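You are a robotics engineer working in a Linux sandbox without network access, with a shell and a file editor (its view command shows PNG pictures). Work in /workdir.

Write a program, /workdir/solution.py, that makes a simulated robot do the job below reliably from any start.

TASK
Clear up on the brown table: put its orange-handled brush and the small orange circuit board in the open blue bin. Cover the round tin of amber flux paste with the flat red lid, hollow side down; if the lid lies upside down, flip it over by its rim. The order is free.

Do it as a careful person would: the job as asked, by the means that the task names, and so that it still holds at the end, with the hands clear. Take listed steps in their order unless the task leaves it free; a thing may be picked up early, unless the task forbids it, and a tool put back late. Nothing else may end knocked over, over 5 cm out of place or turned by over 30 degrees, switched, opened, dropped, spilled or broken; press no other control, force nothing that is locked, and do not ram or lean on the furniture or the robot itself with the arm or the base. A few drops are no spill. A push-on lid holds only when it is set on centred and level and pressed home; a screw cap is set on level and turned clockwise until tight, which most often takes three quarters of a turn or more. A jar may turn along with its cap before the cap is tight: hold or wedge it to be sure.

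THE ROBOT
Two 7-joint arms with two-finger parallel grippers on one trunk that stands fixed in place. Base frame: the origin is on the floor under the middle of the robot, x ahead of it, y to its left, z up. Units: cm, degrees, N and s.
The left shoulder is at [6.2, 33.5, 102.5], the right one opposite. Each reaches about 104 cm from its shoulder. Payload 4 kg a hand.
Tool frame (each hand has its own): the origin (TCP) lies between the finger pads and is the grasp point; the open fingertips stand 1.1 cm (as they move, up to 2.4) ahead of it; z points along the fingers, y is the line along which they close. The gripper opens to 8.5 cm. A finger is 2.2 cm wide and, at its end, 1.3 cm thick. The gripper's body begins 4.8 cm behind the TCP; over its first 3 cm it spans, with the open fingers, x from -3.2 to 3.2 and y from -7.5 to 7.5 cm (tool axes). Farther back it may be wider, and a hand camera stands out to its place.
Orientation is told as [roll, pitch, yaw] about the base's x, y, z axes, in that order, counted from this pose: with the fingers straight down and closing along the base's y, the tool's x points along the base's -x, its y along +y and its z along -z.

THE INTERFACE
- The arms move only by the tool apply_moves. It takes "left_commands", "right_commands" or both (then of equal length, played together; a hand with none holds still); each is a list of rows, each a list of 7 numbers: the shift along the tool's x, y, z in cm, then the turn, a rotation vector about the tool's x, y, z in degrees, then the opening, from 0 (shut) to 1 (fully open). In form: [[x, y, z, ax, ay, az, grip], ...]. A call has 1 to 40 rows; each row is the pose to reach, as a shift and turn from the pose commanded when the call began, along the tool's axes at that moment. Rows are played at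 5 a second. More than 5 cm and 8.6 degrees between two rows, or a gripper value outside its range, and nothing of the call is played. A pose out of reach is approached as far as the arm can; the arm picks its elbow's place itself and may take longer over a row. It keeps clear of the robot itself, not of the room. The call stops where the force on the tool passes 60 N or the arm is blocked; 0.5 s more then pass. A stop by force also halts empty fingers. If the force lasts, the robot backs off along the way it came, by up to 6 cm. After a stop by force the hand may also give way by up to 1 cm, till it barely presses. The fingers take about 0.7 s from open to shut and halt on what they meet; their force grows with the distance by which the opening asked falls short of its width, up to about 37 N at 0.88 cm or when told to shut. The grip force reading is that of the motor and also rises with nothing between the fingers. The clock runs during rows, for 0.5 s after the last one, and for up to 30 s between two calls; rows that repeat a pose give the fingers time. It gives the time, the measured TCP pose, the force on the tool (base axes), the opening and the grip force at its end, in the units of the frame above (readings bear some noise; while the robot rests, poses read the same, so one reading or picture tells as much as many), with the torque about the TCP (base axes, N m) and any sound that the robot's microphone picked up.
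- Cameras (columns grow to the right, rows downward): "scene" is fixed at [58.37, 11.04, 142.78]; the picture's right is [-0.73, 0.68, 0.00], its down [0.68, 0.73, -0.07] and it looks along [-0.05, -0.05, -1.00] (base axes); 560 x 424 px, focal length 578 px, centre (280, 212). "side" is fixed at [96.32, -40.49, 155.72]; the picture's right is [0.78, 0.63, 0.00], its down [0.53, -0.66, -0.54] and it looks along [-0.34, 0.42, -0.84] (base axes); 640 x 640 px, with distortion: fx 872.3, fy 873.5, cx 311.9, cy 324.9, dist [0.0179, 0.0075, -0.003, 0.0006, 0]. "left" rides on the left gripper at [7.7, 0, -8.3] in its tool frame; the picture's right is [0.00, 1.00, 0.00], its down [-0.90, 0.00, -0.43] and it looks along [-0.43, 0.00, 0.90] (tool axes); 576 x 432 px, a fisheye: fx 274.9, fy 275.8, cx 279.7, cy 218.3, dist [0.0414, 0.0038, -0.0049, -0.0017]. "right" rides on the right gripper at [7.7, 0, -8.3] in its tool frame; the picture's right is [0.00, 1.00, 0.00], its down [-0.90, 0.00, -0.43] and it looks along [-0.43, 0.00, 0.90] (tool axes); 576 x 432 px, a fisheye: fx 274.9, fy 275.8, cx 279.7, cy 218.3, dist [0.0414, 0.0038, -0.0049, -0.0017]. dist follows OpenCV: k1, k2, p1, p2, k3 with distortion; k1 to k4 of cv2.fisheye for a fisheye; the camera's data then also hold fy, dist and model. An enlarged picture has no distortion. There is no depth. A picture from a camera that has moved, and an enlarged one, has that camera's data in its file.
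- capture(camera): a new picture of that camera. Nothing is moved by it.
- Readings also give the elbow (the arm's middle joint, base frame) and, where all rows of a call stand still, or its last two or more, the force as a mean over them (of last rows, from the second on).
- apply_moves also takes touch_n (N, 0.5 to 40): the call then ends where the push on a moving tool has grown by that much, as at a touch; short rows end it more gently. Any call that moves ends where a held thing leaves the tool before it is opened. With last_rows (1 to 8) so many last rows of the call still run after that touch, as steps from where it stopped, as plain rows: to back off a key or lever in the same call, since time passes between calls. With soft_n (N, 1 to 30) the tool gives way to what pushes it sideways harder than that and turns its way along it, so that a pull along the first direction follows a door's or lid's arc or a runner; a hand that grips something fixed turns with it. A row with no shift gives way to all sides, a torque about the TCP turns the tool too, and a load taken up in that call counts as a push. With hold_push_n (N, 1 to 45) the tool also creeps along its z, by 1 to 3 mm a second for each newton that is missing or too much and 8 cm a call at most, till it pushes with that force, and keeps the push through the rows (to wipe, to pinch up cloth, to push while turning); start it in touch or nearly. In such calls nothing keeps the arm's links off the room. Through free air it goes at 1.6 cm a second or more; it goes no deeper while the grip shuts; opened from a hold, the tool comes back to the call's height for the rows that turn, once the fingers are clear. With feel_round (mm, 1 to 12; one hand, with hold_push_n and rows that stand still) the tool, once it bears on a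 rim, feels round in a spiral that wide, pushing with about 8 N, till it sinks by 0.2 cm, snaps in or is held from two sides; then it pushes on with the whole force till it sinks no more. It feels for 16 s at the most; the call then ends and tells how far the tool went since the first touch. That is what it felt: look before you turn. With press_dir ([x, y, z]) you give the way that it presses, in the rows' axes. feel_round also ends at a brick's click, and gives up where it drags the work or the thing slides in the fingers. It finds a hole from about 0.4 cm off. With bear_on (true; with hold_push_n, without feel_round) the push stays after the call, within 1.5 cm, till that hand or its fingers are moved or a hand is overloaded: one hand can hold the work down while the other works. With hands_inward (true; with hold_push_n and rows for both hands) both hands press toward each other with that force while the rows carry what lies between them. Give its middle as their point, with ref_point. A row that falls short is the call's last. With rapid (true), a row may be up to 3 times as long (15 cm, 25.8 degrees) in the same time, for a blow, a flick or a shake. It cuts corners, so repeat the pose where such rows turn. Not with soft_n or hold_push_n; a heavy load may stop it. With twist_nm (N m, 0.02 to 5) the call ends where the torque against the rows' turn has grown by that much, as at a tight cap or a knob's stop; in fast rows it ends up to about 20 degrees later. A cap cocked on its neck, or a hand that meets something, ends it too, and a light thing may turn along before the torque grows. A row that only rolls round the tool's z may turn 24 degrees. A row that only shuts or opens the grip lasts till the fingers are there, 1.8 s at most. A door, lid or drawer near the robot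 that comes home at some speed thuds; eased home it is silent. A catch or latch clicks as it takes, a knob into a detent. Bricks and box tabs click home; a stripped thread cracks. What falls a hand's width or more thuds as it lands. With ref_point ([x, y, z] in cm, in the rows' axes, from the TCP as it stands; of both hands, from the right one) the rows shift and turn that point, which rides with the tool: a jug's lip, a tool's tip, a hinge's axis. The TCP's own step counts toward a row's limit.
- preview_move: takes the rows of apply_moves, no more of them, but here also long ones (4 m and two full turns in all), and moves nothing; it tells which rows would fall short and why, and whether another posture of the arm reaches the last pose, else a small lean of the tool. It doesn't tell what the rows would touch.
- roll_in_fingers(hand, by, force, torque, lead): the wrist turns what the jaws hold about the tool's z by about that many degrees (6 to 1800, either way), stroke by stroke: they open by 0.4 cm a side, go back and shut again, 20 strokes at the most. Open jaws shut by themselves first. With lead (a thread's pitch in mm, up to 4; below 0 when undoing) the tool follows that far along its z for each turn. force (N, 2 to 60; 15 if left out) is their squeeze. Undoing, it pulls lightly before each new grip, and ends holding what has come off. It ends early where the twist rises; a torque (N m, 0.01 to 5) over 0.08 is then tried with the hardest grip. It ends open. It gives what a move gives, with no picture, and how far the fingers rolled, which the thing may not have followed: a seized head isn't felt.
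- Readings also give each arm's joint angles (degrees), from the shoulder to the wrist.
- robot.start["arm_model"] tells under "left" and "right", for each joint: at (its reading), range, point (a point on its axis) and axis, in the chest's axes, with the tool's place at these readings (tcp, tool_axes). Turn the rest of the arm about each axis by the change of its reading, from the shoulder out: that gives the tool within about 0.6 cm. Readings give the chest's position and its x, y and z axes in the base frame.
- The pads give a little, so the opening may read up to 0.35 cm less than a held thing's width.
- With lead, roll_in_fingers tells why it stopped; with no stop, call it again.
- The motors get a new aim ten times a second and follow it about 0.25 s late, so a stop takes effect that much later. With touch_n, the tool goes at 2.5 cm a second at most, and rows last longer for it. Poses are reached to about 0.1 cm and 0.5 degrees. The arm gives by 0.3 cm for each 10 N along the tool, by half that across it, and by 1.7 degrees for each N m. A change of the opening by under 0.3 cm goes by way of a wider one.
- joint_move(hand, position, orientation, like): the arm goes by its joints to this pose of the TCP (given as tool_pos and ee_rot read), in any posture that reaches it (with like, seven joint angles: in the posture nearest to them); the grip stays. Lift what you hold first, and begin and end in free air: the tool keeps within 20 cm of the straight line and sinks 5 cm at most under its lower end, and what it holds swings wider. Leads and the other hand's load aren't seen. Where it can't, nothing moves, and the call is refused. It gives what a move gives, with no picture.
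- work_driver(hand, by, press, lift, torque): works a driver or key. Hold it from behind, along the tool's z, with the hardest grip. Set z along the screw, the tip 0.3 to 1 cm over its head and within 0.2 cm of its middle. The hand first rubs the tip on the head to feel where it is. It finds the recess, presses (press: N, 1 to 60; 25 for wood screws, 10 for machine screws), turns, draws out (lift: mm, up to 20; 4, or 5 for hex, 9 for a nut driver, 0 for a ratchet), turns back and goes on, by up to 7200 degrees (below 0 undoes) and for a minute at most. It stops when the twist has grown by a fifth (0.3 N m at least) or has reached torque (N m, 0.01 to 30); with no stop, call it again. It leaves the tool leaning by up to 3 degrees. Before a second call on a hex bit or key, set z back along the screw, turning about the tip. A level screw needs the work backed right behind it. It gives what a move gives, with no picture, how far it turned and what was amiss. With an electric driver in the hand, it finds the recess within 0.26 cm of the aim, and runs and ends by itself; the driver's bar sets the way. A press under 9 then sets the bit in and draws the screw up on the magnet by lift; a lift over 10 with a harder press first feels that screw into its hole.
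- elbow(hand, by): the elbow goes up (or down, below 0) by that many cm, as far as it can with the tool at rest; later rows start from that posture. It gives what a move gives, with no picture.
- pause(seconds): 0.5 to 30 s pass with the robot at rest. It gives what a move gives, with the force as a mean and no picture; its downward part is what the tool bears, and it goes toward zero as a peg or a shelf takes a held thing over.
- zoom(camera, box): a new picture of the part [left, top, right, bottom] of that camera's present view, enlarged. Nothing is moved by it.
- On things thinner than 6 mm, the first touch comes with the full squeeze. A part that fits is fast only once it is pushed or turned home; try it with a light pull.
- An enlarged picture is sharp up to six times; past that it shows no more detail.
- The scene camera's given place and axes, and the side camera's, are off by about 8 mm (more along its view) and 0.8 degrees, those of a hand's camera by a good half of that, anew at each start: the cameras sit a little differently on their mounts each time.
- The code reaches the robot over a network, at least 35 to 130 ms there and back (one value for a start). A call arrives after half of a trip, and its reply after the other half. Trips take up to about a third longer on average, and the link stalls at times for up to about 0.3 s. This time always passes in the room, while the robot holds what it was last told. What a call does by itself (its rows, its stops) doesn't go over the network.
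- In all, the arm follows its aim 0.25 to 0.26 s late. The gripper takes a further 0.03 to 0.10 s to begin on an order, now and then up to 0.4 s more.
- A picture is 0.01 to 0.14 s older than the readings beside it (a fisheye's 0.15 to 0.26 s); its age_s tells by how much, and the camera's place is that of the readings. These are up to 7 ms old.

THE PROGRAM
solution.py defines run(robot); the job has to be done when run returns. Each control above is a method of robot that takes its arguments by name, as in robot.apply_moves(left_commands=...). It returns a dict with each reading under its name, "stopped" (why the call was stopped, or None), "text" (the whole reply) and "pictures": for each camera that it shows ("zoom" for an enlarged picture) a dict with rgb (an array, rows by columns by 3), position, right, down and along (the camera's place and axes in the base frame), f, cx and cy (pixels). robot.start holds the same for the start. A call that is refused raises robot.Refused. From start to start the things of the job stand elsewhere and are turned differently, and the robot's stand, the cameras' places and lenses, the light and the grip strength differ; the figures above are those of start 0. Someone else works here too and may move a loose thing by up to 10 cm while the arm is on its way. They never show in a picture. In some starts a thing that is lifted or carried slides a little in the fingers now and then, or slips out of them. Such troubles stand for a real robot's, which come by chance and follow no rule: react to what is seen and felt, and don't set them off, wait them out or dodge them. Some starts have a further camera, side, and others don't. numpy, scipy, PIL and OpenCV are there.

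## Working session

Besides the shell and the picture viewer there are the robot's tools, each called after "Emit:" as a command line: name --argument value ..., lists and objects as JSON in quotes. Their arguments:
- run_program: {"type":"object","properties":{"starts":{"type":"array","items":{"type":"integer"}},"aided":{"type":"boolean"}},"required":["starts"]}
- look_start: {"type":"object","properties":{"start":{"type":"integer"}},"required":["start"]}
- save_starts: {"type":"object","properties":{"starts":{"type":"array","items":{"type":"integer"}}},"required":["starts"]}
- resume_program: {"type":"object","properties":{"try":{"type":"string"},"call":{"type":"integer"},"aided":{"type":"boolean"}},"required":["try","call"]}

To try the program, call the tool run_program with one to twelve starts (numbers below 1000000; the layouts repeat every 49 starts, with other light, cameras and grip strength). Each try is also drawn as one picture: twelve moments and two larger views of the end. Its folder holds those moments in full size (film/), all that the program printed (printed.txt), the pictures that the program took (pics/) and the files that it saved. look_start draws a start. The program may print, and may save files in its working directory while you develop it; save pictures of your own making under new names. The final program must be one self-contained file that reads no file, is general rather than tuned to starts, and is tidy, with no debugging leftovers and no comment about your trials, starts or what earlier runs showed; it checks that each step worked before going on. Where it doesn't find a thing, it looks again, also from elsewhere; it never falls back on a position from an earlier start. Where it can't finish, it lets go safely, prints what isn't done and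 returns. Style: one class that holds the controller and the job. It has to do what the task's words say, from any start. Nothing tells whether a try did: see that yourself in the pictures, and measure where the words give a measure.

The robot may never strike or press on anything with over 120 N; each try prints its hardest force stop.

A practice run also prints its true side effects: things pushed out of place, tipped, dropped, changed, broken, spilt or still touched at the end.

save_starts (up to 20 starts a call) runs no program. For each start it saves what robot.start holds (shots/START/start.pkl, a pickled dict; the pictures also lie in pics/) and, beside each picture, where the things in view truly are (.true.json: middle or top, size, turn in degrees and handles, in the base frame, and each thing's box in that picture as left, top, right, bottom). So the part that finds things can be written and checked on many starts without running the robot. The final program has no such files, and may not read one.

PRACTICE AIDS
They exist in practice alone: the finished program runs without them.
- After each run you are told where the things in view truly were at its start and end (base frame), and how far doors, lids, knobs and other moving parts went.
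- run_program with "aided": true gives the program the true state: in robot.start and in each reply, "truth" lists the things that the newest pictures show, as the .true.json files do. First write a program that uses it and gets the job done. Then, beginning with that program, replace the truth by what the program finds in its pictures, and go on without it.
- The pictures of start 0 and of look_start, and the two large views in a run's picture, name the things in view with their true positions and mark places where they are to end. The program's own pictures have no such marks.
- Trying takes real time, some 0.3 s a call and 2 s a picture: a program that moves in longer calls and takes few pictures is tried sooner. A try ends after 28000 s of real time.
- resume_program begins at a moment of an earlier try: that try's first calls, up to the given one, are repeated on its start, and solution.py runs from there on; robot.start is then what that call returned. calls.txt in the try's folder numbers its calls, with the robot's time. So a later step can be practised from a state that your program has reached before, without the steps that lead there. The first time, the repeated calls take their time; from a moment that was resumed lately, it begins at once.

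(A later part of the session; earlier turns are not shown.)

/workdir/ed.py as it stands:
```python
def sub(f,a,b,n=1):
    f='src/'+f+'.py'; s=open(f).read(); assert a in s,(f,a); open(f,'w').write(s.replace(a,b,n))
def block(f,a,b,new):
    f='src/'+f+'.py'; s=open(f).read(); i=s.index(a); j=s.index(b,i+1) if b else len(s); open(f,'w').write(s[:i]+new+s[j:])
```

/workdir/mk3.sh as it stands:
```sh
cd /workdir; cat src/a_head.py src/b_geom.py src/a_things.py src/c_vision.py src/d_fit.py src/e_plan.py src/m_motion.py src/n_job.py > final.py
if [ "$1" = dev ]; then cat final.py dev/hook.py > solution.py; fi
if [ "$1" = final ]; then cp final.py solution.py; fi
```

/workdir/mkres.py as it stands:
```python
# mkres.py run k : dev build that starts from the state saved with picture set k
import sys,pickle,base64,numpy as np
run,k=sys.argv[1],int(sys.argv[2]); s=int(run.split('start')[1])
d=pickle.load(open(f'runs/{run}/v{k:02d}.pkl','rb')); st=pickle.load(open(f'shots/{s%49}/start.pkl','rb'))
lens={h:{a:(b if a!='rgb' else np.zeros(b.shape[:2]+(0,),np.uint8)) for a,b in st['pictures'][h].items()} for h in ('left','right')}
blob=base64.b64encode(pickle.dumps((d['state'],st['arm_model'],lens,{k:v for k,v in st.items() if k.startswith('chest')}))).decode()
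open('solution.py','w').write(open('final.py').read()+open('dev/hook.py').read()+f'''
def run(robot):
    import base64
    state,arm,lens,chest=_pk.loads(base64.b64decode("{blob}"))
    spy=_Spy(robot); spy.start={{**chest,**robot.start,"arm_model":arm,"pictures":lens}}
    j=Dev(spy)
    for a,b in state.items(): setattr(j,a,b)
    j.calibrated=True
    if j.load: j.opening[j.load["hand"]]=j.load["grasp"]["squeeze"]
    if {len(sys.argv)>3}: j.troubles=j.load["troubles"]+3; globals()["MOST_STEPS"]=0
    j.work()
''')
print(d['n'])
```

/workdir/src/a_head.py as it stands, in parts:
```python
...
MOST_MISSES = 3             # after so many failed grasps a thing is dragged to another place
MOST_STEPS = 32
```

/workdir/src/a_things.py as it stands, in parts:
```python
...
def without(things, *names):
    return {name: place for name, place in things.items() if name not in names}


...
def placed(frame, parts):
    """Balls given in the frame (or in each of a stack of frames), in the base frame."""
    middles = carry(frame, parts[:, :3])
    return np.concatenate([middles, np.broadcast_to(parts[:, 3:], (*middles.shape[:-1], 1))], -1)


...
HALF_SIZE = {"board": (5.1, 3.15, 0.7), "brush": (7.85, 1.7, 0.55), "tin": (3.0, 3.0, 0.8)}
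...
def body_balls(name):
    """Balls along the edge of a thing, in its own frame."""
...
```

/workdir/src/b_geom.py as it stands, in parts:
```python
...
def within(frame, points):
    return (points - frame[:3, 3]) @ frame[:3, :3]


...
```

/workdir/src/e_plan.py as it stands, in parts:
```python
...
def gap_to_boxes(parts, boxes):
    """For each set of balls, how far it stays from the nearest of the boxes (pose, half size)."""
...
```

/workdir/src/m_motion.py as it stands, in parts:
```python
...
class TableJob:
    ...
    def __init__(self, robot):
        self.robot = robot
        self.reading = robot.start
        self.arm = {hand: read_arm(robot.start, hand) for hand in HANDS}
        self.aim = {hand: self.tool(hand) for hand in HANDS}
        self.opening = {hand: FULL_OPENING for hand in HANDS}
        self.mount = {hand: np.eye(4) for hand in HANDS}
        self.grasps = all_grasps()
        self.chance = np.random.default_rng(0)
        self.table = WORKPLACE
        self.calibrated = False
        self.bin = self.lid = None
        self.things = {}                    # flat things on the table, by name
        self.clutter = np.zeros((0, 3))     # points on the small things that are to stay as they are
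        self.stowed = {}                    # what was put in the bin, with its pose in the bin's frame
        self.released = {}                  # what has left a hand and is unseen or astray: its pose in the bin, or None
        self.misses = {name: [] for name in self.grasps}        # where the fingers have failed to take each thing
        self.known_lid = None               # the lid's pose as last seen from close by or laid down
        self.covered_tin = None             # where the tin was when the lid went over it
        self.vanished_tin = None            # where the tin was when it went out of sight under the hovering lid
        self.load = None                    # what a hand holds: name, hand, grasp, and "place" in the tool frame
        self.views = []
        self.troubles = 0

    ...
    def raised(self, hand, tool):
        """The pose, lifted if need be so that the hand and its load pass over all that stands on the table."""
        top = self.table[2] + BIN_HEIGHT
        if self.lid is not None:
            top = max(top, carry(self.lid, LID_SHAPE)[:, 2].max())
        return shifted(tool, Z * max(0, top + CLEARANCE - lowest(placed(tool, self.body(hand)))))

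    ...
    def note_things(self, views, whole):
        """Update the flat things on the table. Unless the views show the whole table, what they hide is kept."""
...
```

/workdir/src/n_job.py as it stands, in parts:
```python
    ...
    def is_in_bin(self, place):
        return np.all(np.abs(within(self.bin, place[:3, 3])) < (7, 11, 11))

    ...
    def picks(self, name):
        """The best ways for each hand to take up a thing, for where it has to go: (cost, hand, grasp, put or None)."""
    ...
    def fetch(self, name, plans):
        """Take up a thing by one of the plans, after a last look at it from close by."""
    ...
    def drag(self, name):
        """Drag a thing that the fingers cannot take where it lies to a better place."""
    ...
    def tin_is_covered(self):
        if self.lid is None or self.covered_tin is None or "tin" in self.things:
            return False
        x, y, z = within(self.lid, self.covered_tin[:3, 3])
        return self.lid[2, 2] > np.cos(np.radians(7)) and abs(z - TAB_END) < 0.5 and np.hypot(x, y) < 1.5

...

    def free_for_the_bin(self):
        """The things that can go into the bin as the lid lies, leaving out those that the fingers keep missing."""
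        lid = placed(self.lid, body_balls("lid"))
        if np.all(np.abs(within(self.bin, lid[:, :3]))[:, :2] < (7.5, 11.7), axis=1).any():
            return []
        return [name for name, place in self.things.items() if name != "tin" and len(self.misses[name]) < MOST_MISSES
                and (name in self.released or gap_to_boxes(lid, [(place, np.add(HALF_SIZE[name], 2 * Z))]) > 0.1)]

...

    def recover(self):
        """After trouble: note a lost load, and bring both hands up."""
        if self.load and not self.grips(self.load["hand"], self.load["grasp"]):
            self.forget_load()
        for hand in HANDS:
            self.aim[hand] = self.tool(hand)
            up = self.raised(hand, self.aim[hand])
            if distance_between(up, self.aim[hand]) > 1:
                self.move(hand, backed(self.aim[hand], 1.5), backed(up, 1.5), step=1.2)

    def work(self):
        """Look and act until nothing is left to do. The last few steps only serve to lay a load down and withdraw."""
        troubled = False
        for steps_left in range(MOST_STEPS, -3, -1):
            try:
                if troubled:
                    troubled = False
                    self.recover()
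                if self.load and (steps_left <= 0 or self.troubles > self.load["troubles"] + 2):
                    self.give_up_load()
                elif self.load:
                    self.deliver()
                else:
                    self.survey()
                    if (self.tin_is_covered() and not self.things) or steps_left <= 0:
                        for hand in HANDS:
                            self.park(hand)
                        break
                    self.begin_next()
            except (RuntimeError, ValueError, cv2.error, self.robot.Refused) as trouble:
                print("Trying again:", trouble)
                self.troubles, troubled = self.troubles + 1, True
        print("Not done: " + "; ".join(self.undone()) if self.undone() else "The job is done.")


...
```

View /workdir/v1.png

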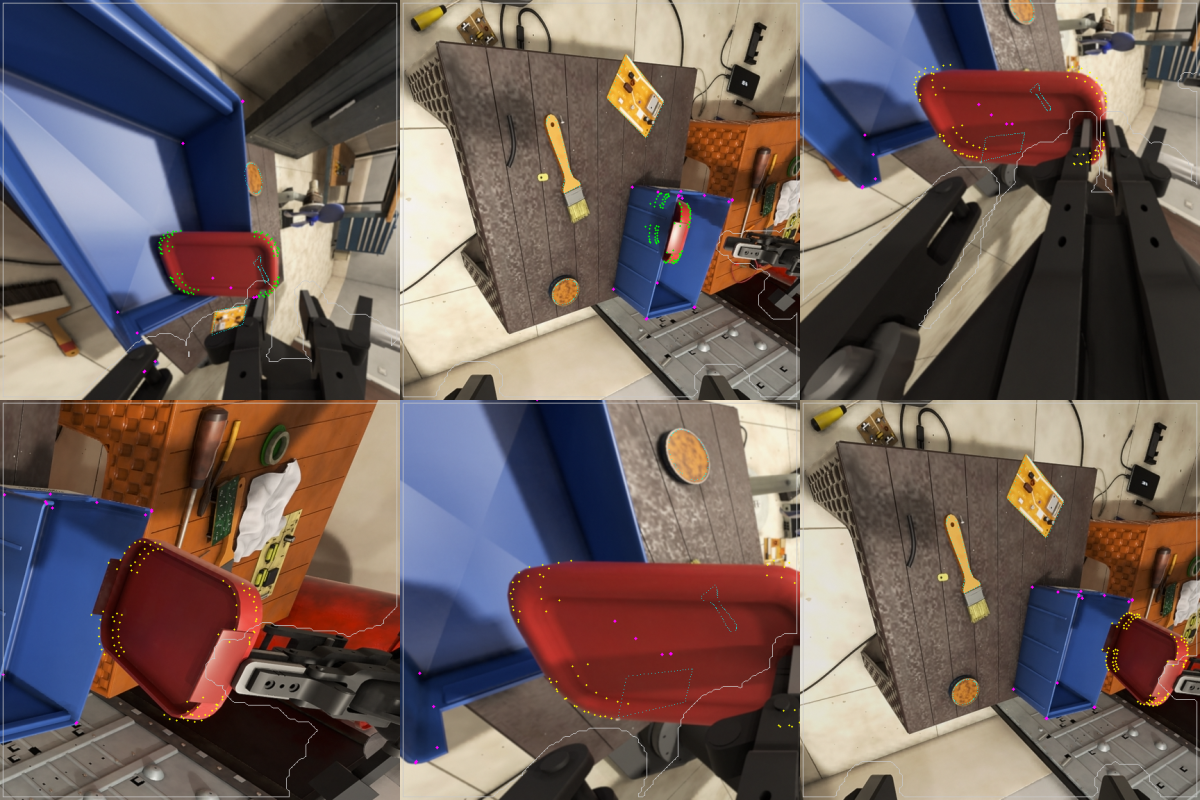

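```bash
cd /workdir && cat > e15.py <<'EOF'
from ed import *
sub('m_motion','''            if self.lid is not None:
                self.note_things(views, whole=True)''','''            self.lid_searches = 0 if self.lid is not None else self.lid_searches + 1
            if self.lid is not None or (self.bin is not None and self.lid_searches > MOST_SEARCHES):
                self.note_things(views, whole=True)''')
sub('m_motion','''        self.covered_tin = None             #''','''        self.lid_searches = 0               # how often in a row the lid has not been found
        self.covered_tin = None             #''')
sub('a_head','''MOST_STEPS = 32''','''MOST_SEARCHES = 11          # after so many vain looks for the lid the job goes on without it
MOST_STEPS = 32''')
block('n_job','    def free_for_the_bin','    def recover','''    def is_done_with_lid(self):
        return self.lid is None or self.tin_is_covered()

    def free_for_the_bin(self):
        """The things that can go into the bin as the lid lies, leaving out those that the fingers keep missing."""
        names = [name for name in without(self.things, "tin") if len(self.misses[name]) < MOST_MISSES]
        if self.lid is None:
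            return names
        lid = placed(self.lid, body_balls("lid"))
        if np.all(np.abs(within(self.bin, lid[:, :3]))[:, :2] < (7.5, 11.7), axis=1).any():
            return []
        return [name for name in names if name in self.released
                or gap_to_boxes(lid, [(self.things[name], np.add(HALF_SIZE[name], 2 * Z))]) > 0.1]

    def begin_next(self):
        """Take up a thing for the bin if one is to be had, else the lid; what cannot be taken is dragged free."""
        choices = [(plans[0][0] - 3.5 * (name == "board"), name, plans)
                   for name in self.free_for_the_bin() for plans in [self.picks(name)] if plans]
        if choices:
            return self.fetch(*min(choices, key=lambda choice: choice[0])[1:])
        if self.is_done_with_lid():
            return self.drag(self.chance.choice(list(without(self.things, "tin"))))
        plans = self.picks("lid")
        if self.is_in_bin(self.lid) and not (plans and len(self.misses["lid"]) < MOST_MISSES):
            return self.drag("lid")
        return self.fetch("lid", plans)

''')
sub('n_job','''(self.tin_is_covered() and not self.things) or steps_left''','''(self.is_done_with_lid() and not without(self.things, "tin")) or steps_left''')
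EOF
python3 e15.py && sh mk3.sh x && awk 'length>120' final.py | wc -l; python3 mkres.py 048_start352 7; sed -n '/def survey/,/def look_over_bin/p' src/m_motion.py
```

```text
0
50
    def survey(self):
        """Find everything anew, with empty hands. What is missed is looked for from other places too."""
        if self.calibrated:
            for hand in sorted(HANDS, key=lambda hand: self.aim[hand][2, 3]):
                self.park(hand)
            views = self.pictures(*[(hand, self.table, 32) for hand in HANDS])
            views += self.look_over_bin()
        else:
            views = self.calibrate_cameras()
        for eye in ((-8, 14, 42), (6, -12, 42), (-16, -4, 34), None):
            self.bin = find_bin(views, self.table)
            self.lid = None if self.bin is None else find_lid(views, self.table, self.bin, self.known_lid)
            self.lid_searches = 0 if self.lid is not None else self.lid_searches + 1
            if self.lid is not None or (self.bin is not None and self.lid_searches > MOST_SEARCHES):
                self.note_things(views, whole=True)
                self.note_released(views)
                missing = {"board", "brush"} - {*self.things, *self.stowed}
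                if eye is None or not (self.released or (missing and self.tin_is_covered())):
                    break
            if eye is None:
                raise RuntimeError("the bin or the lid is not found")
            hand = "left" if eye[1] > 0 else "right"
            self.park(OTHER[hand])
            target = next((self.things[name][:3, 3] for name in self.released if name in self.things), self.table)
            views = views[-5:] + self.look_from(hand, target, target + eye + self.chance.normal(0, 2, 3))
        self.views = views
        points = find_clutter(table_views(views, self.bin), self.table, self.things)
        shaded = gap_to_boxes(as_balls(points)[:, None], self.obstacles(*self.things)) < 1.3
        self.clutter = points[~shaded]

    def look_over_bin(self):
```

Emit:
resume_program --try "048_start352" --call 48 --aided true

```text
start 352: the program ran to its end; ended at 432 s after 212 calls; force stops 0; side effects: spares box/cap on the floor; spares box/cap was dropped, not set down; picture: runs/049_start352/film.png
truly, at the start (base frame, cm): flat brush middle [49.1, -2.3, 38.5], turned 16.0 degrees; parts bin middle [64.7, 16.7, 44.2], turned -99.0 degrees; audio board middle [39.5, 11.6, 38.7], turned 147.0 degrees; lid middle [58.4, 13.6, 46.7], turned -99.0 degrees; tin of flux paste middle [70.1, -4.7, 38.8], turned -111.0 degrees
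truly, at the end (base frame, cm): flat brush middle [64.7, 16.8, 39.3], turned -9.0 degrees; parts bin middle [64.7, 16.9, 44.2], turned -99.0 degrees; audio board middle [61.7, 16.7, 39.1], turned 172.0 degrees; lid middle [79.9, -9.1, 4.4], turned -42.0 degrees; tin of flux paste middle [70.1, -4.7, 38.8], turned -111.0 degrees; piece of sleeving middle [44.7, -10.4, 38.3]; brass lug middle [49.5, -6.2, 38.1], turned -89.0 degrees; fan rotor middle [56.3, -43.0, 39.4], turned to -0.0 degrees (shut 0.0, open 360.0); screw middle [42.2, -2.3, 38.3], turned -170.0 degrees
truly, parts that move: fan rotor turns from 0 (shut) to 360 (open) degrees: -0 at the start, -0 to -0 on the way, -0 at the end
Trying again: the bin or the lid is not found
Trying again: the bin or the lid is not found
Trying again: the brush has left the fingers
Trying again: the board has left the fingers
Not done: the tin is
```

```bash
cd /workdir && sh mk3.sh final && md5sum solution.py final.py && cp -r src src_049 && diff solution_038.py solution.py; python3 -m pyflakes solution.py 2>&1 | head; grep -n -i -E "open\(|pickle|truth|start [0-9]|debug|TODO" solution.py | head
```

```text
5aacb7e0cc578ed6821d486c7f5324ef  solution.py
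5aacb7e0cc578ed6821d486c7f5324ef  final.py
40c40,41
< MOST_STEPS = 24
---
> MOST_SEARCHES = 11          # after so many vain looks for the lid the job goes on without it
> MOST_STEPS = 32
790c791,792
<         cost = abs(pitch - 76) / 9 + abs(lean) / 3 + (1.5 if at_tab else 9 if at_corner else 0.2 * abs(edge[0]))
---
>         cost = (max(abs(pitch - 76) / 9, (71 - pitch) / 3) + abs(lean) / 3
>                 + (1.5 if at_tab else 9 if at_corner else 0.2 * abs(edge[0])))
795c797
<             "spot": edge - 2 * normal}
---
>             "widest": width + (0.3 if top else 0.75), "spot": edge - 2 * normal}
805c807
<             "cost": cost + abs(lean) / 14}
---
>             "widest": width + 0.75, "cost": cost + abs(lean) / 14}
823c825
<         "brush": [flat_grasp(x, width, width + 1.5, 0, lean, flip, 0.4 * abs(x + 1))
---
>         "brush": [flat_grasp(x, width, width + 1.5, 0, lean, flip, 0.5 * max(0, -1 - x))
850a853
>         self.lid_searches = 0               # how often in a row the lid has not been found
851a855
>         self.vanished_tin = None            # where the tin was when it went out of sight under the hovering lid
1058a1063,1064
>         if self.lid is not None:        # a highlight on the lid may look orange
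>             views = [dict(view, clear=view["clear"] & ~silhouette(view, carry(self.lid, LID_SHAPE))) for view in views]
1066c1072
<             if score > GOOD_MATCH:
---
>             if score > GOOD_MATCH + 0.12 * (name in self.stowed):
1103c1109,1110
<             if self.lid is not None:
---
>             self.lid_searches = 0 if self.lid is not None else self.lid_searches + 1
>             if self.lid is not None or (self.bin is not None and self.lid_searches > MOST_SEARCHES):
1440c1447
<         if not self.grips(hand, grasp) or abs(width - grasp["width"]) > 0.75:
---
>         if not self.grips(hand, grasp) or not grasp["width"] - 0.75 < width < grasp["widest"]:
1589a1597,1600
>             if name == "lid" and tin is not None and "tin" not in self.things:
>                 if same_place(tin, self.vanished_tin):      # gone twice from the same place: the lid's shadow hides it
>                     self.things["tin"] = tin
>                 self.vanished_tin = tin
1628,1629c1639,1641
<         """Lay down a load that cannot be delivered: on a free spot, else where it came from."""
<         name, hand, in_hand = self.load["name"], self.load["hand"], self.load["place"]
---
>         """Lay down a load that cannot be delivered: on a free spot, aslant if need be, else where it came from."""
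>         name, hand, in_hand, grasp = (self.load[key] for key in ("name", "hand", "place", "grasp"))
>         self.load["grasp"] = grasp = dict(grasp, open=backed(grasp["shut"], 3), opening=self.width(hand) + 1.5)
1631,1634c1643,1650
<         places, costs = self.table_places(name)
<         if not self.load["grasp"]["top"]:
<             places = places @ pose((LID_HALF[2] + TAB_END) * Z, turn(X, 180))
<         puts = self.puts(hand, name, self.load["grasp"], in_hand, (places, costs, costs < 0), self.aim[hand])
---
>         spots, costs = self.table_places(name)
>         side_up = turn(X, 0 if grasp["top"] else 180)
>         hinge = unit(np.cross(side_up @ np.linalg.inv(in_hand)[:3, 3], Z))
>         tilts = (0, 20, 40)
>         places = np.concatenate([spots @ pose(axes=turn(hinge, tilt) @ side_up) for tilt in tilts])
>         places[:, 2, 3] += self.table[2] - lowest(placed(places, body_balls(name)))
>         costs = np.concatenate([costs + tilt / 2 for tilt in tilts])
>         puts = self.puts(hand, name, grasp, in_hand, (places, costs, costs < 0), self.aim[hand])
1653a1670,1672
>     def is_done_with_lid(self):
>         return self.lid is None or self.tin_is_covered()
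> 
1655a1675,1677
>         names = [name for name in without(self.things, "tin") if len(self.misses[name]) < MOST_MISSES]
>         if self.lid is None:
>             return names
1659,1660c1681,1682
<         return [name for name, place in self.things.items() if name != "tin" and len(self.misses[name]) < MOST_MISSES
<                 and (name in self.released or gap_to_boxes(lid, [(place, np.add(HALF_SIZE[name], 2 * Z))]) > 0.1)]
---
>         return [name for name in names if name in self.released
>                 or gap_to_boxes(lid, [(self.things[name], np.add(HALF_SIZE[name], 2 * Z))]) > 0.1]
1668,1669c1690,1691
<         if self.tin_is_covered():
<             return self.drag(self.chance.choice(list(self.things)))
---
>         if self.is_done_with_lid():
>             return self.drag(self.chance.choice(list(without(self.things, "tin"))))
1699c1721
<                     if (self.tin_is_covered() and not self.things) or steps_left <= 0:
---
>                     if (self.is_done_with_lid() and not without(self.things, "tin")) or steps_left <= 0:
python3.13: No module named pyflakes
```

```bash
cd /workdir && md5sum solution.py final.py && wc -l solution.py && python3 -c "import ast;ast.parse(open('solution.py').read())" && ls
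```

```text
5aacb7e0cc578ed6821d486c7f5324ef  solution.py
5aacb7e0cc578ed6821d486c7f5324ef  final.py
1733 solution.py
dev
dj.py
e1.py
e10.py
e11.py
e12.py
e13.py
e14.py
e15.py
e2.py
e3.py
e4.py
e5.py
e6.py
e7.py
e8.py
e9.py
ed.py
final.py
final_old.py
l23.txt
lg.sh
log.txt
mk.sh
mk2.sh
mk3.sh
mkres.py
mont.py
o1.txt
o2.txt
pics
pr.sh
runs
sheet.py
shots
sm.sh
solution.py
solution_038.py
src
src_018
src_025
src_033
src_035
src_037
src_038
src_049
start0
t1.py
t10.py
t11.py
t12.py
t13.py
t14.py
t15.py
t16.py
t17.py
t18.py
t19.py
t2.py
t20.py
t21.py
t22.py
t23.py
t24.py
t25.py
t26.py
t27.py
t28.py
t29.py
t3.py
t30.py
t31.py
t32.py
t33.py
t34.py
t35.py
t36.py
t37.py
t38.py
t39.py
t4.py
t40.py
t41.py
t42.py
t5.py
t6.py
t7.py
t8.py
t9.py
tab.py
tab2.py
v1.png
v2.png
v3.png
v4.png
vt.py
vw.py
```

Emit:
run_program --starts '[400,401,402,403,404,405,406,407,408,409,410,411]'

```text
start 400: the program ran to its end; ended at 423 s after 338 calls; force stops 0; side effects: none; picture: runs/050_start400/film.png
truly, at the start (base frame, cm): flat brush middle [49.1, -7.3, 38.5], turned 16.0 degrees; parts bin middle [69.8, 9.0, 44.2], turned -170.0 degrees; audio board middle [55.1, -12.5, 38.7], turned -89.0 degrees; lid middle [49.9, 10.0, 39.8], turned -74.0 degrees; tin of flux paste middle [53.3, 4.6, 38.8], turned -53.0 degrees
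truly, at the end (base frame, cm): flat brush middle [70.6, 9.3, 38.9], turned -64.0 degrees; parts bin middle [69.8, 9.0, 44.2], turned -170.0 degrees; audio board middle [69.7, 8.9, 40.1], turned -140.0 degrees; lid middle [53.6, 4.9, 39.8], turned -66.0 degrees; tin of flux paste middle [53.5, 4.8, 38.8], turned -55.0 degrees; piece of sleeving middle [44.7, -15.4, 38.3]; brass lug middle [49.3, -11.2, 38.1], turned -89.0 degrees; screw middle [42.2, -7.4, 38.3], turned -170.0 degrees
truly, parts that move: fan rotor turns from 0 (shut) to 360 (open) degrees: -0 at the start, -0 to -0 on the way, -0 at the end; fan head turns from 0 (shut) to 25 (open) degrees: -0 at the start, -0 to -0 on the way, -0 at the end
Trying again: the hands find no place to meet
Trying again: the hands find no place to meet
Trying again: the hands find no place to meet
The job is done.

start 401: the program ran to its end; ended at 342 s after 185 calls; force stops 0; side effects: none; picture: runs/050_start401/film.png
truly, at the start (base frame, cm): flat brush middle [49.1, -2.3, 38.5], turned 16.0 degrees; parts bin middle [64.7, 16.7, 44.2], turned -99.0 degrees; audio board middle [39.5, 11.6, 38.7], turned 147.0 degrees; lid middle [58.4, 13.5, 46.7], turned -99.0 degrees; tin of flux paste middle [70.1, -4.7, 38.8], turned -111.0 degrees; brass lug middle [49.5, -6.2, 38.1], turned -89.0 degrees; piece of sleeving middle [44.7, -10.4, 38.3]; screw middle [42.2, -2.4, 38.3], turned -170.0 degrees
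truly, at the end (base frame, cm): flat brush middle [64.5, 15.5, 38.9], turned 7.0 degrees; parts bin middle [64.6, 16.5, 44.2], turned -98.0 degrees; audio board middle [59.3, 17.2, 39.8], turned 108.0 degrees; lid middle [70.2, -5.1, 39.8], turned -120.0 degrees; tin of flux paste middle [70.1, -4.7, 38.8], turned -111.0 degrees; piece of sleeving middle [44.7, -10.4, 38.3]; brass lug middle [49.5, -6.2, 38.1], turned -89.0 degrees; fan rotor middle [56.3, -43.0, 39.4], turned to -0.0 degrees (shut 0.0, open 360.0); screw middle [42.2, -2.4, 38.3], turned -170.0 degrees
truly, parts that move: fan rotor turns from 0 (shut) to 360 (open) degrees: -0 at the start, -0 to -0 on the way, -0 at the end; fan head turns from 0 (shut) to 25 (open) degrees: -0 at the start, -0 to -0 on the way, -0 at the end
Trying again: the fingers shut on 0.00 cm, not on 1.48 cm
Trying again: the board has left the fingers
Trying again: the board has left the fingers
The job is done.

start 402: the program ran to its end; ended at 301 s after 170 calls; force stops 0; side effects: none; picture: runs/050_start402/film.png
truly, at the start (base frame, cm): flat brush middle [54.1, -2.3, 38.5], turned 16.0 degrees; parts bin middle [71.6, 16.0, 44.2], turned 173.0 degrees; audio board middle [59.7, -12.3, 38.7], turned -108.0 degrees; lid middle [54.7, 8.7, 39.1], turned -90.0 degrees; tin of flux paste middle [75.7, -13.9, 38.8], turned -117.0 degrees; piece of sleeving middle [49.7, -10.4, 38.3]; brass lug middle [54.5, -6.2, 38.1], turned -89.0 degrees; screw middle [47.2, -2.4, 38.3], turned -170.0 degrees; fan rotor middle [61.3, -43.0, 39.4], turned to -0.0 degrees (shut 0.0, open 360.0); brown table middle [60.9, 4.1, 19.0], turned -90.0 degrees
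truly, at the end (base frame, cm): flat brush middle [72.3, 16.2, 39.2], turned -99.0 degrees; parts bin middle [71.6, 16.0, 44.2], turned 173.0 degrees; audio board middle [71.9, 19.0, 39.1], turned -97.0 degrees; lid middle [76.1, -13.9, 39.6], turned 72.0 degrees; tin of flux paste middle [75.7, -13.9, 38.8], turned -117.0 degrees; piece of sleeving middle [49.7, -10.4, 38.3]; brass lug middle [54.5, -6.2, 38.1], turned -89.0 degrees; screw middle [47.2, -2.4, 38.3], turned -170.0 degrees
truly, parts that move: fan rotor turns from 0 (shut) to 360 (open) degrees: -0 at the start, -0 to -0 on the way, -0 at the end; fan head turns from 0 (shut) to 25 (open) degrees: -0 at the start, -0 to -0 on the way, -0 at the end; small pliers handle turns from 0 (shut) to 30 (open) degrees: 0 at the start, 0 to 0 on the way, 0 at the end
The job is done.

start 403: the program ran to its end; ended at 308 s after 181 calls; force stops 0; side effects: none; picture: runs/050_start403/film.png
truly, at the start (base frame, cm): flat brush middle [49.1, -2.3, 38.5], turned 16.0 degrees; parts bin middle [54.4, 15.8, 44.2], turned -69.0 degrees; audio board middle [55.1, -7.5, 38.7], turned -89.0 degrees; lid middle [59.8, 13.4, 47.0], turned -90.0 degrees; tin of flux paste middle [71.3, -12.4, 38.8], turned 90.0 degrees; piece of sleeving middle [44.7, -10.4, 38.3]; brass lug middle [49.5, -6.2, 38.1], turned -89.0 degrees; fan rotor middle [56.3, -43.0, 39.4], turned to -0.0 degrees (shut 0.0, open 360.0); screw middle [42.2, -2.4, 38.3], turned -170.0 degrees
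truly, at the end (base frame, cm): flat brush middle [54.6, 14.9, 38.9], turned 21.0 degrees; parts bin middle [54.4, 15.8, 44.2], turned -69.0 degrees; audio board middle [51.6, 14.6, 40.1], turned -100.0 degrees; lid middle [71.0, -12.1, 39.6], turned 151.0 degrees; tin of flux paste middle [71.3, -12.4, 38.8], turned 90.0 degrees; piece of sleeving middle [44.7, -10.4, 38.3]; brass lug middle [49.4, -6.2, 38.1], turned -90.0 degrees; fan rotor middle [56.3, -43.0, 39.4], turned to -0.0 degrees (shut 0.0, open 360.0); screw middle [42.2, -2.4, 38.3], turned -170.0 degrees
truly, parts that move: fan rotor turns from 0 (shut) to 360 (open) degrees: -0 at the start, -0 to -0 on the way, -0 at the end; fan head turns from 0 (shut) to 25 (open) degrees: -0 at the start, -0 to -0 on the way, -0 at the end
Trying again: the brush has been moved
The job is done.

start 404: the program ran to its end; ended at 320 s after 170 calls; force stops 0; side effects: none; picture: runs/050_start404/film.png
truly, at the start (base frame, cm): flat brush middle [49.1, 2.7, 38.5], turned 16.0 degrees; parts bin middle [68.5, 17.5, 44.2], turned 0.0 degrees; audio board middle [55.1, -2.5, 38.7], turned -89.0 degrees; lid middle [51.1, 17.5, 38.8], turned -90.0 degrees; tin of flux paste middle [68.5, -0.4, 38.8], turned -173.0 degrees; piece of sleeving middle [44.7, -5.4, 38.3]; brass lug middle [49.5, -1.2, 38.1], turned -89.0 degrees
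truly, at the end (base frame, cm): flat brush middle [68.4, 16.0, 39.6], turned 100.0 degrees; parts bin middle [68.5, 17.5, 44.2], turned 0.0 degrees; audio board middle [69.4, 17.6, 39.1], turned -89.0 degrees; lid middle [68.6, -0.4, 39.6], turned 180.0 degrees; tin of flux paste middle [68.5, -0.4, 38.8], turned -173.0 degrees; fan rotor middle [56.3, -38.0, 39.4], turned to -0.0 degrees (shut 0.0, open 360.0); piece of sleeving middle [44.7, -5.4, 38.3]; brass lug middle [49.4, -1.2, 38.1], turned -89.0 degrees
truly, parts that move: fan rotor turns from 0 (shut) to 360 (open) degrees: -0 at the start, -0 to -0 on the way, -0 at the end; fan head turns from 0 (shut) to 25 (open) degrees: -0 at the start, -0 to -0 on the way, -0 at the end
The job is done.

start 405: the program ran to its end; ended at 250 s after 147 calls; force stops 0; side effects: none; picture: runs/050_start405/film.png
truly, at the start (base frame, cm): flat brush middle [49.1, -2.3, 38.5], turned 16.0 degrees; parts bin middle [52.0, 17.6, 44.2], turned -104.0 degrees; audio board middle [55.1, -7.5, 38.7], turned -89.0 degrees; lid middle [59.6, 12.2, 51.2], turned -93.0 degrees; tin of flux paste middle [70.0, -5.1, 38.8], turned -126.0 degrees; piece of sleeving middle [44.7, -10.4, 38.3]; brass lug middle [49.5, -6.2, 38.1], turned -89.0 degrees; screw middle [42.2, -2.4, 38.3], turned -170.0 degrees; fan rotor middle [56.3, -43.0, 39.4], turned to -0.0 degrees (shut 0.0, open 360.0)
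truly, at the end (base frame, cm): flat brush middle [48.7, 16.8, 38.9], turned 3.0 degrees; parts bin middle [52.0, 17.6, 44.2], turned -104.0 degrees; audio board middle [50.3, 17.9, 40.2], turned -58.0 degrees; lid middle [70.1, -5.3, 39.8], turned -120.0 degrees; tin of flux paste middle [70.0, -5.1, 38.8], turned -126.0 degrees; piece of sleeving middle [44.7, -10.4, 38.3]; brass lug middle [49.1, -6.2, 38.1], turned -89.0 degrees; fan rotor middle [56.3, -43.0, 39.4], turned to -0.0 degrees (shut 0.0, open 360.0); screw middle [42.2, -2.4, 38.3], turned -170.0 degrees
truly, parts that move: fan rotor turns from 0 (shut) to 360 (open) degrees: -0 at the start, -0 to -0 on the way, -0 at the end; fan head turns from 0 (shut) to 25 (open) degrees: -0 at the start, -0 to -0 on the way, -0 at the end; small pliers handle turns from 0 (shut) to 30 (open) degrees: 0 at the start, 0 to 0 on the way, 0 at the end
Trying again: the brush has left the fingers
Trying again: the left arm was stopped on its way (stopped in row 1 (left hand): the held thing left the tool; the commanded pose is now the measured one)
The job is done.

start 406: the program ran to its end; ended at 315 s after 175 calls; force stops 0; side effects: none; picture: runs/050_start406/film.png
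truly, at the start (base frame, cm): flat brush middle [49.1, -2.3, 38.5], turned 16.0 degrees; parts bin middle [63.2, 16.7, 44.2], turned -116.0 degrees; audio board middle [60.4, -13.8, 38.7], turned -84.0 degrees; lid middle [65.1, 15.5, 39.2], turned -35.0 degrees; tin of flux paste middle [66.8, -4.5, 38.8], turned 76.0 degrees; piece of sleeving middle [44.7, -10.4, 38.3]; brass lug middle [49.5, -6.2, 38.1], turned -89.0 degrees
truly, at the end (base frame, cm): flat brush middle [63.0, 16.6, 38.9], turned -25.0 degrees; parts bin middle [63.2, 16.7, 44.2], turned -116.0 degrees; audio board middle [60.2, 18.2, 40.1], turned -85.0 degrees; lid middle [67.0, -4.5, 39.8], turned -24.0 degrees; tin of flux paste middle [66.8, -4.5, 38.8], turned 76.0 degrees; piece of sleeving middle [44.7, -10.4, 38.3]; brass lug middle [49.5, -6.2, 38.1], turned -89.0 degrees; fan rotor middle [56.3, -43.0, 39.4], turned to -0.0 degrees (shut 0.0, open 360.0)
truly, parts that move: fan rotor turns from 0 (shut) to 360 (open) degrees: -0 at the start, -0 to -0 on the way, -0 at the end; small pliers handle turns from 0 (shut) to 30 (open) degrees: 0 at the start, 0 to 0 on the way, 0 at the end; fan head turns from 0 (shut) to 25 (open) degrees: -0 at the start, -0 to -0 on the way, -0 at the end
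The job is done.

start 407: the program ran to its end; ended at 339 s after 190 calls; force stops 0; side effects: none; picture: runs/050_start407/film.png
truly, at the start (base frame, cm): flat brush middle [59.1, -2.3, 38.5], turned 16.0 degrees; parts bin middle [78.5, 12.5, 44.2], turned 0.0 degrees; audio board middle [61.7, 9.2, 38.7], turned 58.0 degrees; lid middle [62.6, 11.0, 39.5], turned -73.0 degrees; tin of flux paste middle [67.7, -14.3, 38.8], turned -171.0 degrees; piece of sleeving middle [54.7, -10.4, 38.3]; brass lug middle [59.5, -6.2, 38.1], turned -89.0 degrees
truly, at the end (base frame, cm): flat brush middle [79.2, 10.8, 38.9], turned -75.0 degrees; parts bin middle [78.4, 12.5, 44.2], turned 0.0 degrees; audio board middle [80.2, 16.0, 39.8], turned 23.0 degrees; lid middle [67.7, -14.5, 39.8], turned 0.0 degrees; tin of flux paste middle [67.7, -14.3, 38.8], turned -171.0 degrees; piece of sleeving middle [54.7, -10.4, 38.3]; brass lug middle [59.5, -6.2, 38.1], turned -89.0 degrees; screw middle [52.2, -2.4, 38.3], turned -170.0 degrees
truly, parts that move: fan rotor turns from 0 (shut) to 360 (open) degrees: -0 at the start, -0 to -0 on the way, -0 at the end; fan head turns from 0 (shut) to 25 (open) degrees: -0 at the start, -0 to -0 on the way, -0 at the end
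Trying again: the brush has been moved
The job is done.

start 408: the program ran to its end; ended at 296 s after 163 calls; force stops 0; side effects: none; picture: runs/050_start408/film.png
truly, at the start (base frame, cm): flat brush middle [49.1, -7.3, 38.5], turned 16.0 degrees; parts bin middle [70.8, 7.6, 44.2], turned 177.0 degrees; audio board middle [48.1, 3.5, 38.7], turned 172.0 degrees; lid middle [50.4, 5.8, 39.7], turned -86.0 degrees; tin of flux paste middle [63.6, -10.9, 38.8], turned -78.0 degrees; piece of sleeving middle [44.7, -15.4, 38.3]; long screwdriver middle [63.7, 52.0, 35.9], turned 6.0 degrees
truly, at the end (base frame, cm): flat brush middle [70.7, 7.7, 38.9], turned -78.0 degrees; parts bin middle [70.8, 7.6, 44.2], turned 177.0 degrees; audio board middle [70.6, 6.2, 40.2], turned -138.0 degrees; lid middle [63.5, -11.0, 39.8], turned 162.0 degrees; tin of flux paste middle [63.6, -10.9, 38.8], turned -78.0 degrees; piece of sleeving middle [44.7, -15.4, 38.3]; brass lug middle [49.5, -11.2, 38.1], turned -89.0 degrees; screw middle [42.2, -7.4, 38.3], turned -170.0 degrees
truly, parts that move: fan rotor turns from 0 (shut) to 360 (open) degrees: -0 at the start, -0 to -0 on the way, -0 at the end; small pliers handle turns from 0 (shut) to 30 (open) degrees: 0 at the start, 0 to 0 on the way, 0 at the end; fan head turns from 0 (shut) to 25 (open) degrees: -0 at the start, -0 to -0 on the way, -0 at the end
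The job is done.

start 409: the program ran to its end; ended at 281 s after 160 calls; force stops 0; side effects: none; picture: runs/050_start409/film.png
truly, at the start (base frame, cm): flat brush middle [49.1, -2.3, 38.5], turned 16.0 degrees; parts bin middle [65.6, 15.3, 44.2], turned -92.0 degrees; audio board middle [45.6, 12.2, 38.7], turned 67.0 degrees; lid middle [59.4, 13.0, 46.1], turned -92.0 degrees; tin of flux paste middle [71.9, -10.6, 38.8], turned -94.0 degrees; piece of sleeving middle [44.7, -10.4, 38.3]; brass lug middle [49.5, -6.2, 38.1], turned -89.0 degrees; screw middle [42.2, -2.4, 38.3], turned -170.0 degrees; fan rotor middle [56.3, -43.0, 39.4], turned to -0.0 degrees (shut 0.0, open 360.0)
truly, at the end (base frame, cm): flat brush middle [65.5, 15.3, 38.9], turned 0.0 degrees; parts bin middle [65.6, 15.1, 44.2], turned -91.0 degrees; audio board middle [64.0, 15.2, 40.1], turned 119.0 degrees; lid middle [71.4, -10.3, 39.6], turned 150.0 degrees; tin of flux paste middle [71.9, -10.6, 38.8], turned -94.0 degrees; piece of sleeving middle [44.7, -10.4, 38.3]; brass lug middle [49.5, -6.2, 38.1], turned -89.0 degrees; fan rotor middle [56.3, -43.0, 39.4], turned to -0.0 degrees (shut 0.0, open 360.0)
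truly, parts that move: fan rotor turns from 0 (shut) to 360 (open) degrees: -0 at the start, -0 to -0 on the way, -0 at the end; fan head turns from 0 (shut) to 25 (open) degrees: -0 at the start, -0 to -0 on the way, -0 at the end
Trying again: the brush has been moved
The job is done.

start 410: the program ran to its end; ended at 258 s after 146 calls; force stops 0; side effects: none; picture: runs/050_start410/film.png
truly, at the start (base frame, cm): flat brush middle [49.1, -7.3, 38.5], turned 16.0 degrees; parts bin middle [61.5, 5.9, 44.2], turned 89.0 degrees; audio board middle [55.1, -12.5, 38.7], turned -89.0 degrees; lid middle [60.0, 6.8, 45.6], turned -90.0 degrees; tin of flux paste middle [67.1, -19.3, 38.8], turned -5.0 degrees; piece of sleeving middle [44.7, -15.4, 38.3]; brass lug middle [49.5, -11.2, 38.1], turned -89.0 degrees; fan rotor middle [56.3, -48.0, 39.4], turned to -0.0 degrees (shut 0.0, open 360.0)
truly, at the end (base frame, cm): flat brush middle [63.1, 6.9, 38.9], turned 13.0 degrees; parts bin middle [61.5, 5.9, 44.2], turned 89.0 degrees; audio board middle [62.9, 5.8, 40.1], turned -62.0 degrees; lid middle [67.1, -19.1, 39.8], turned 30.0 degrees; tin of flux paste middle [67.1, -19.3, 38.8], turned -5.0 degrees; piece of sleeving middle [44.7, -15.4, 38.3]; brass lug middle [49.4, -11.2, 38.1], turned -89.0 degrees; screw middle [42.2, -7.3, 38.3], turned -170.0 degrees
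truly, parts that move: fan rotor turns from 0 (shut) to 360 (open) degrees: -0 at the start, -0 to -0 on the way, -0 at the end; fan head turns from 0 (shut) to 25 (open) degrees: -0 at the start, -0 to -0 on the way, -0 at the end
The job is done.

start 411: the program ran to its end; ended at 263 s after 146 calls; force stops 0; side effects: none; picture: runs/050_start411/film.png
truly, at the start (base frame, cm): flat brush middle [49.1, -2.3, 38.5], turned 16.0 degrees; parts bin middle [64.7, 12.4, 44.2], turned 89.0 degrees; audio board middle [55.1, -7.5, 38.7], turned -89.0 degrees; lid middle [59.3, 12.5, 51.3], turned -90.0 degrees; tin of flux paste middle [72.8, -7.7, 38.8], turned 88.0 degrees
truly, at the end (base frame, cm): flat brush middle [64.8, 13.2, 38.9], turned 14.0 degrees; parts bin middle [64.7, 12.4, 44.2], turned 89.0 degrees; audio board middle [67.6, 12.2, 40.2], turned -61.0 degrees; lid middle [72.8, -7.7, 39.8], turned -89.0 degrees; tin of flux paste middle [72.8, -7.7, 38.8], turned 88.0 degrees; piece of sleeving middle [44.7, -10.4, 38.3]; brass lug middle [49.3, -6.2, 38.1], turned -89.0 degrees; fan rotor middle [56.3, -43.0, 39.4], turned to -0.0 degrees (shut 0.0, open 360.0); screw middle [42.2, -2.3, 38.3], turned -170.0 degrees
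truly, parts that move: fan rotor turns from 0 (shut) to 360 (open) degrees: -0 at the start, -0 to -0 on the way, -0 at the end; fan head turns from 0 (shut) to 25 (open) degrees: -0 at the start, -0 to -0 on the way, -0 at the end
The job is done.
```

```bash
cd /workdir && ls runs/050_start400 runs/050_start400/film && grep -n "LID_\|TIN_" solution.py | head -40
```

```text
runs/050_start400:
calls.txt
film
film.png
pics
printed.txt
solution.py

runs/050_start400/film:
00_0s.png
01_19s.png
02_57s.png
03_81s.png
04_102s.png
05_125s.png
06_158s.png
07_190s.png
08_241s.png
09_288s.png
10_377s.png
11_423s.png
294:LID_HALF = np.array([8.5, 4.9, 0.85])
296:LID_SHAPE = np.vstack([rounded_outline(8.52, 4.9, 2.95, -0.82), rounded_outline(8.52, 4.9, 2.95, 0.55),
298:LID_UNDERSIDE = np.vstack([rounded_outline(8.4, 4.8, 2.85, -0.82),
545:            strip = (normal * (np.abs(normal) @ LID_HALF - insets)[:, None, None] + 0.6 * np.sign(facing) * Z
564:        poses, misfits = fit_outline(planes, LID_SHAPE, lid @ nudges, widest=margin / 3 + 0.2)
594:    rough = fit_outline(lid_planes(views, spots, bin_place, 9), LID_SHAPE, seeds)[0][0]
596:    return lid if misfit < 0.7 and carry(lid, LID_SHAPE)[:, 2].min() > table[2] - 0.8 else None
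746:    return place @ pose(-0.5 * Z), LID_HALF + [0.2, 0, 0.5]
782:    ring = RING_WIDTH + (LID_HALF[2] - TOP_PANEL) * cos / sin - 0.35 * at_corner
954:            top = max(top, carry(self.lid, LID_SHAPE)[:, 2].max())
1064:            views = [dict(view, clear=view["clear"] & ~silhouette(view, carry(self.lid, LID_SHAPE))) for view in views]
1218:        gaps = gap_to_boxes(as_balls(carry(self.lid, LID_UNDERSIDE))[:, None], self.obstacles("lid"))
1219:        support = cv2.convexHull(LID_UNDERSIDE[gaps < max(gaps.min(), 0) + 0.4, :2].astype(np.float32))
1303:            across = [flat_pose(0, y, BIN_HEIGHT + LID_HALF[2], yaw) for y, yaw in combined((-5, 0, 5), (0, 180))]
1361:        outline = within(self.bin, carry(self.lid, LID_SHAPE))[:, :2]
```

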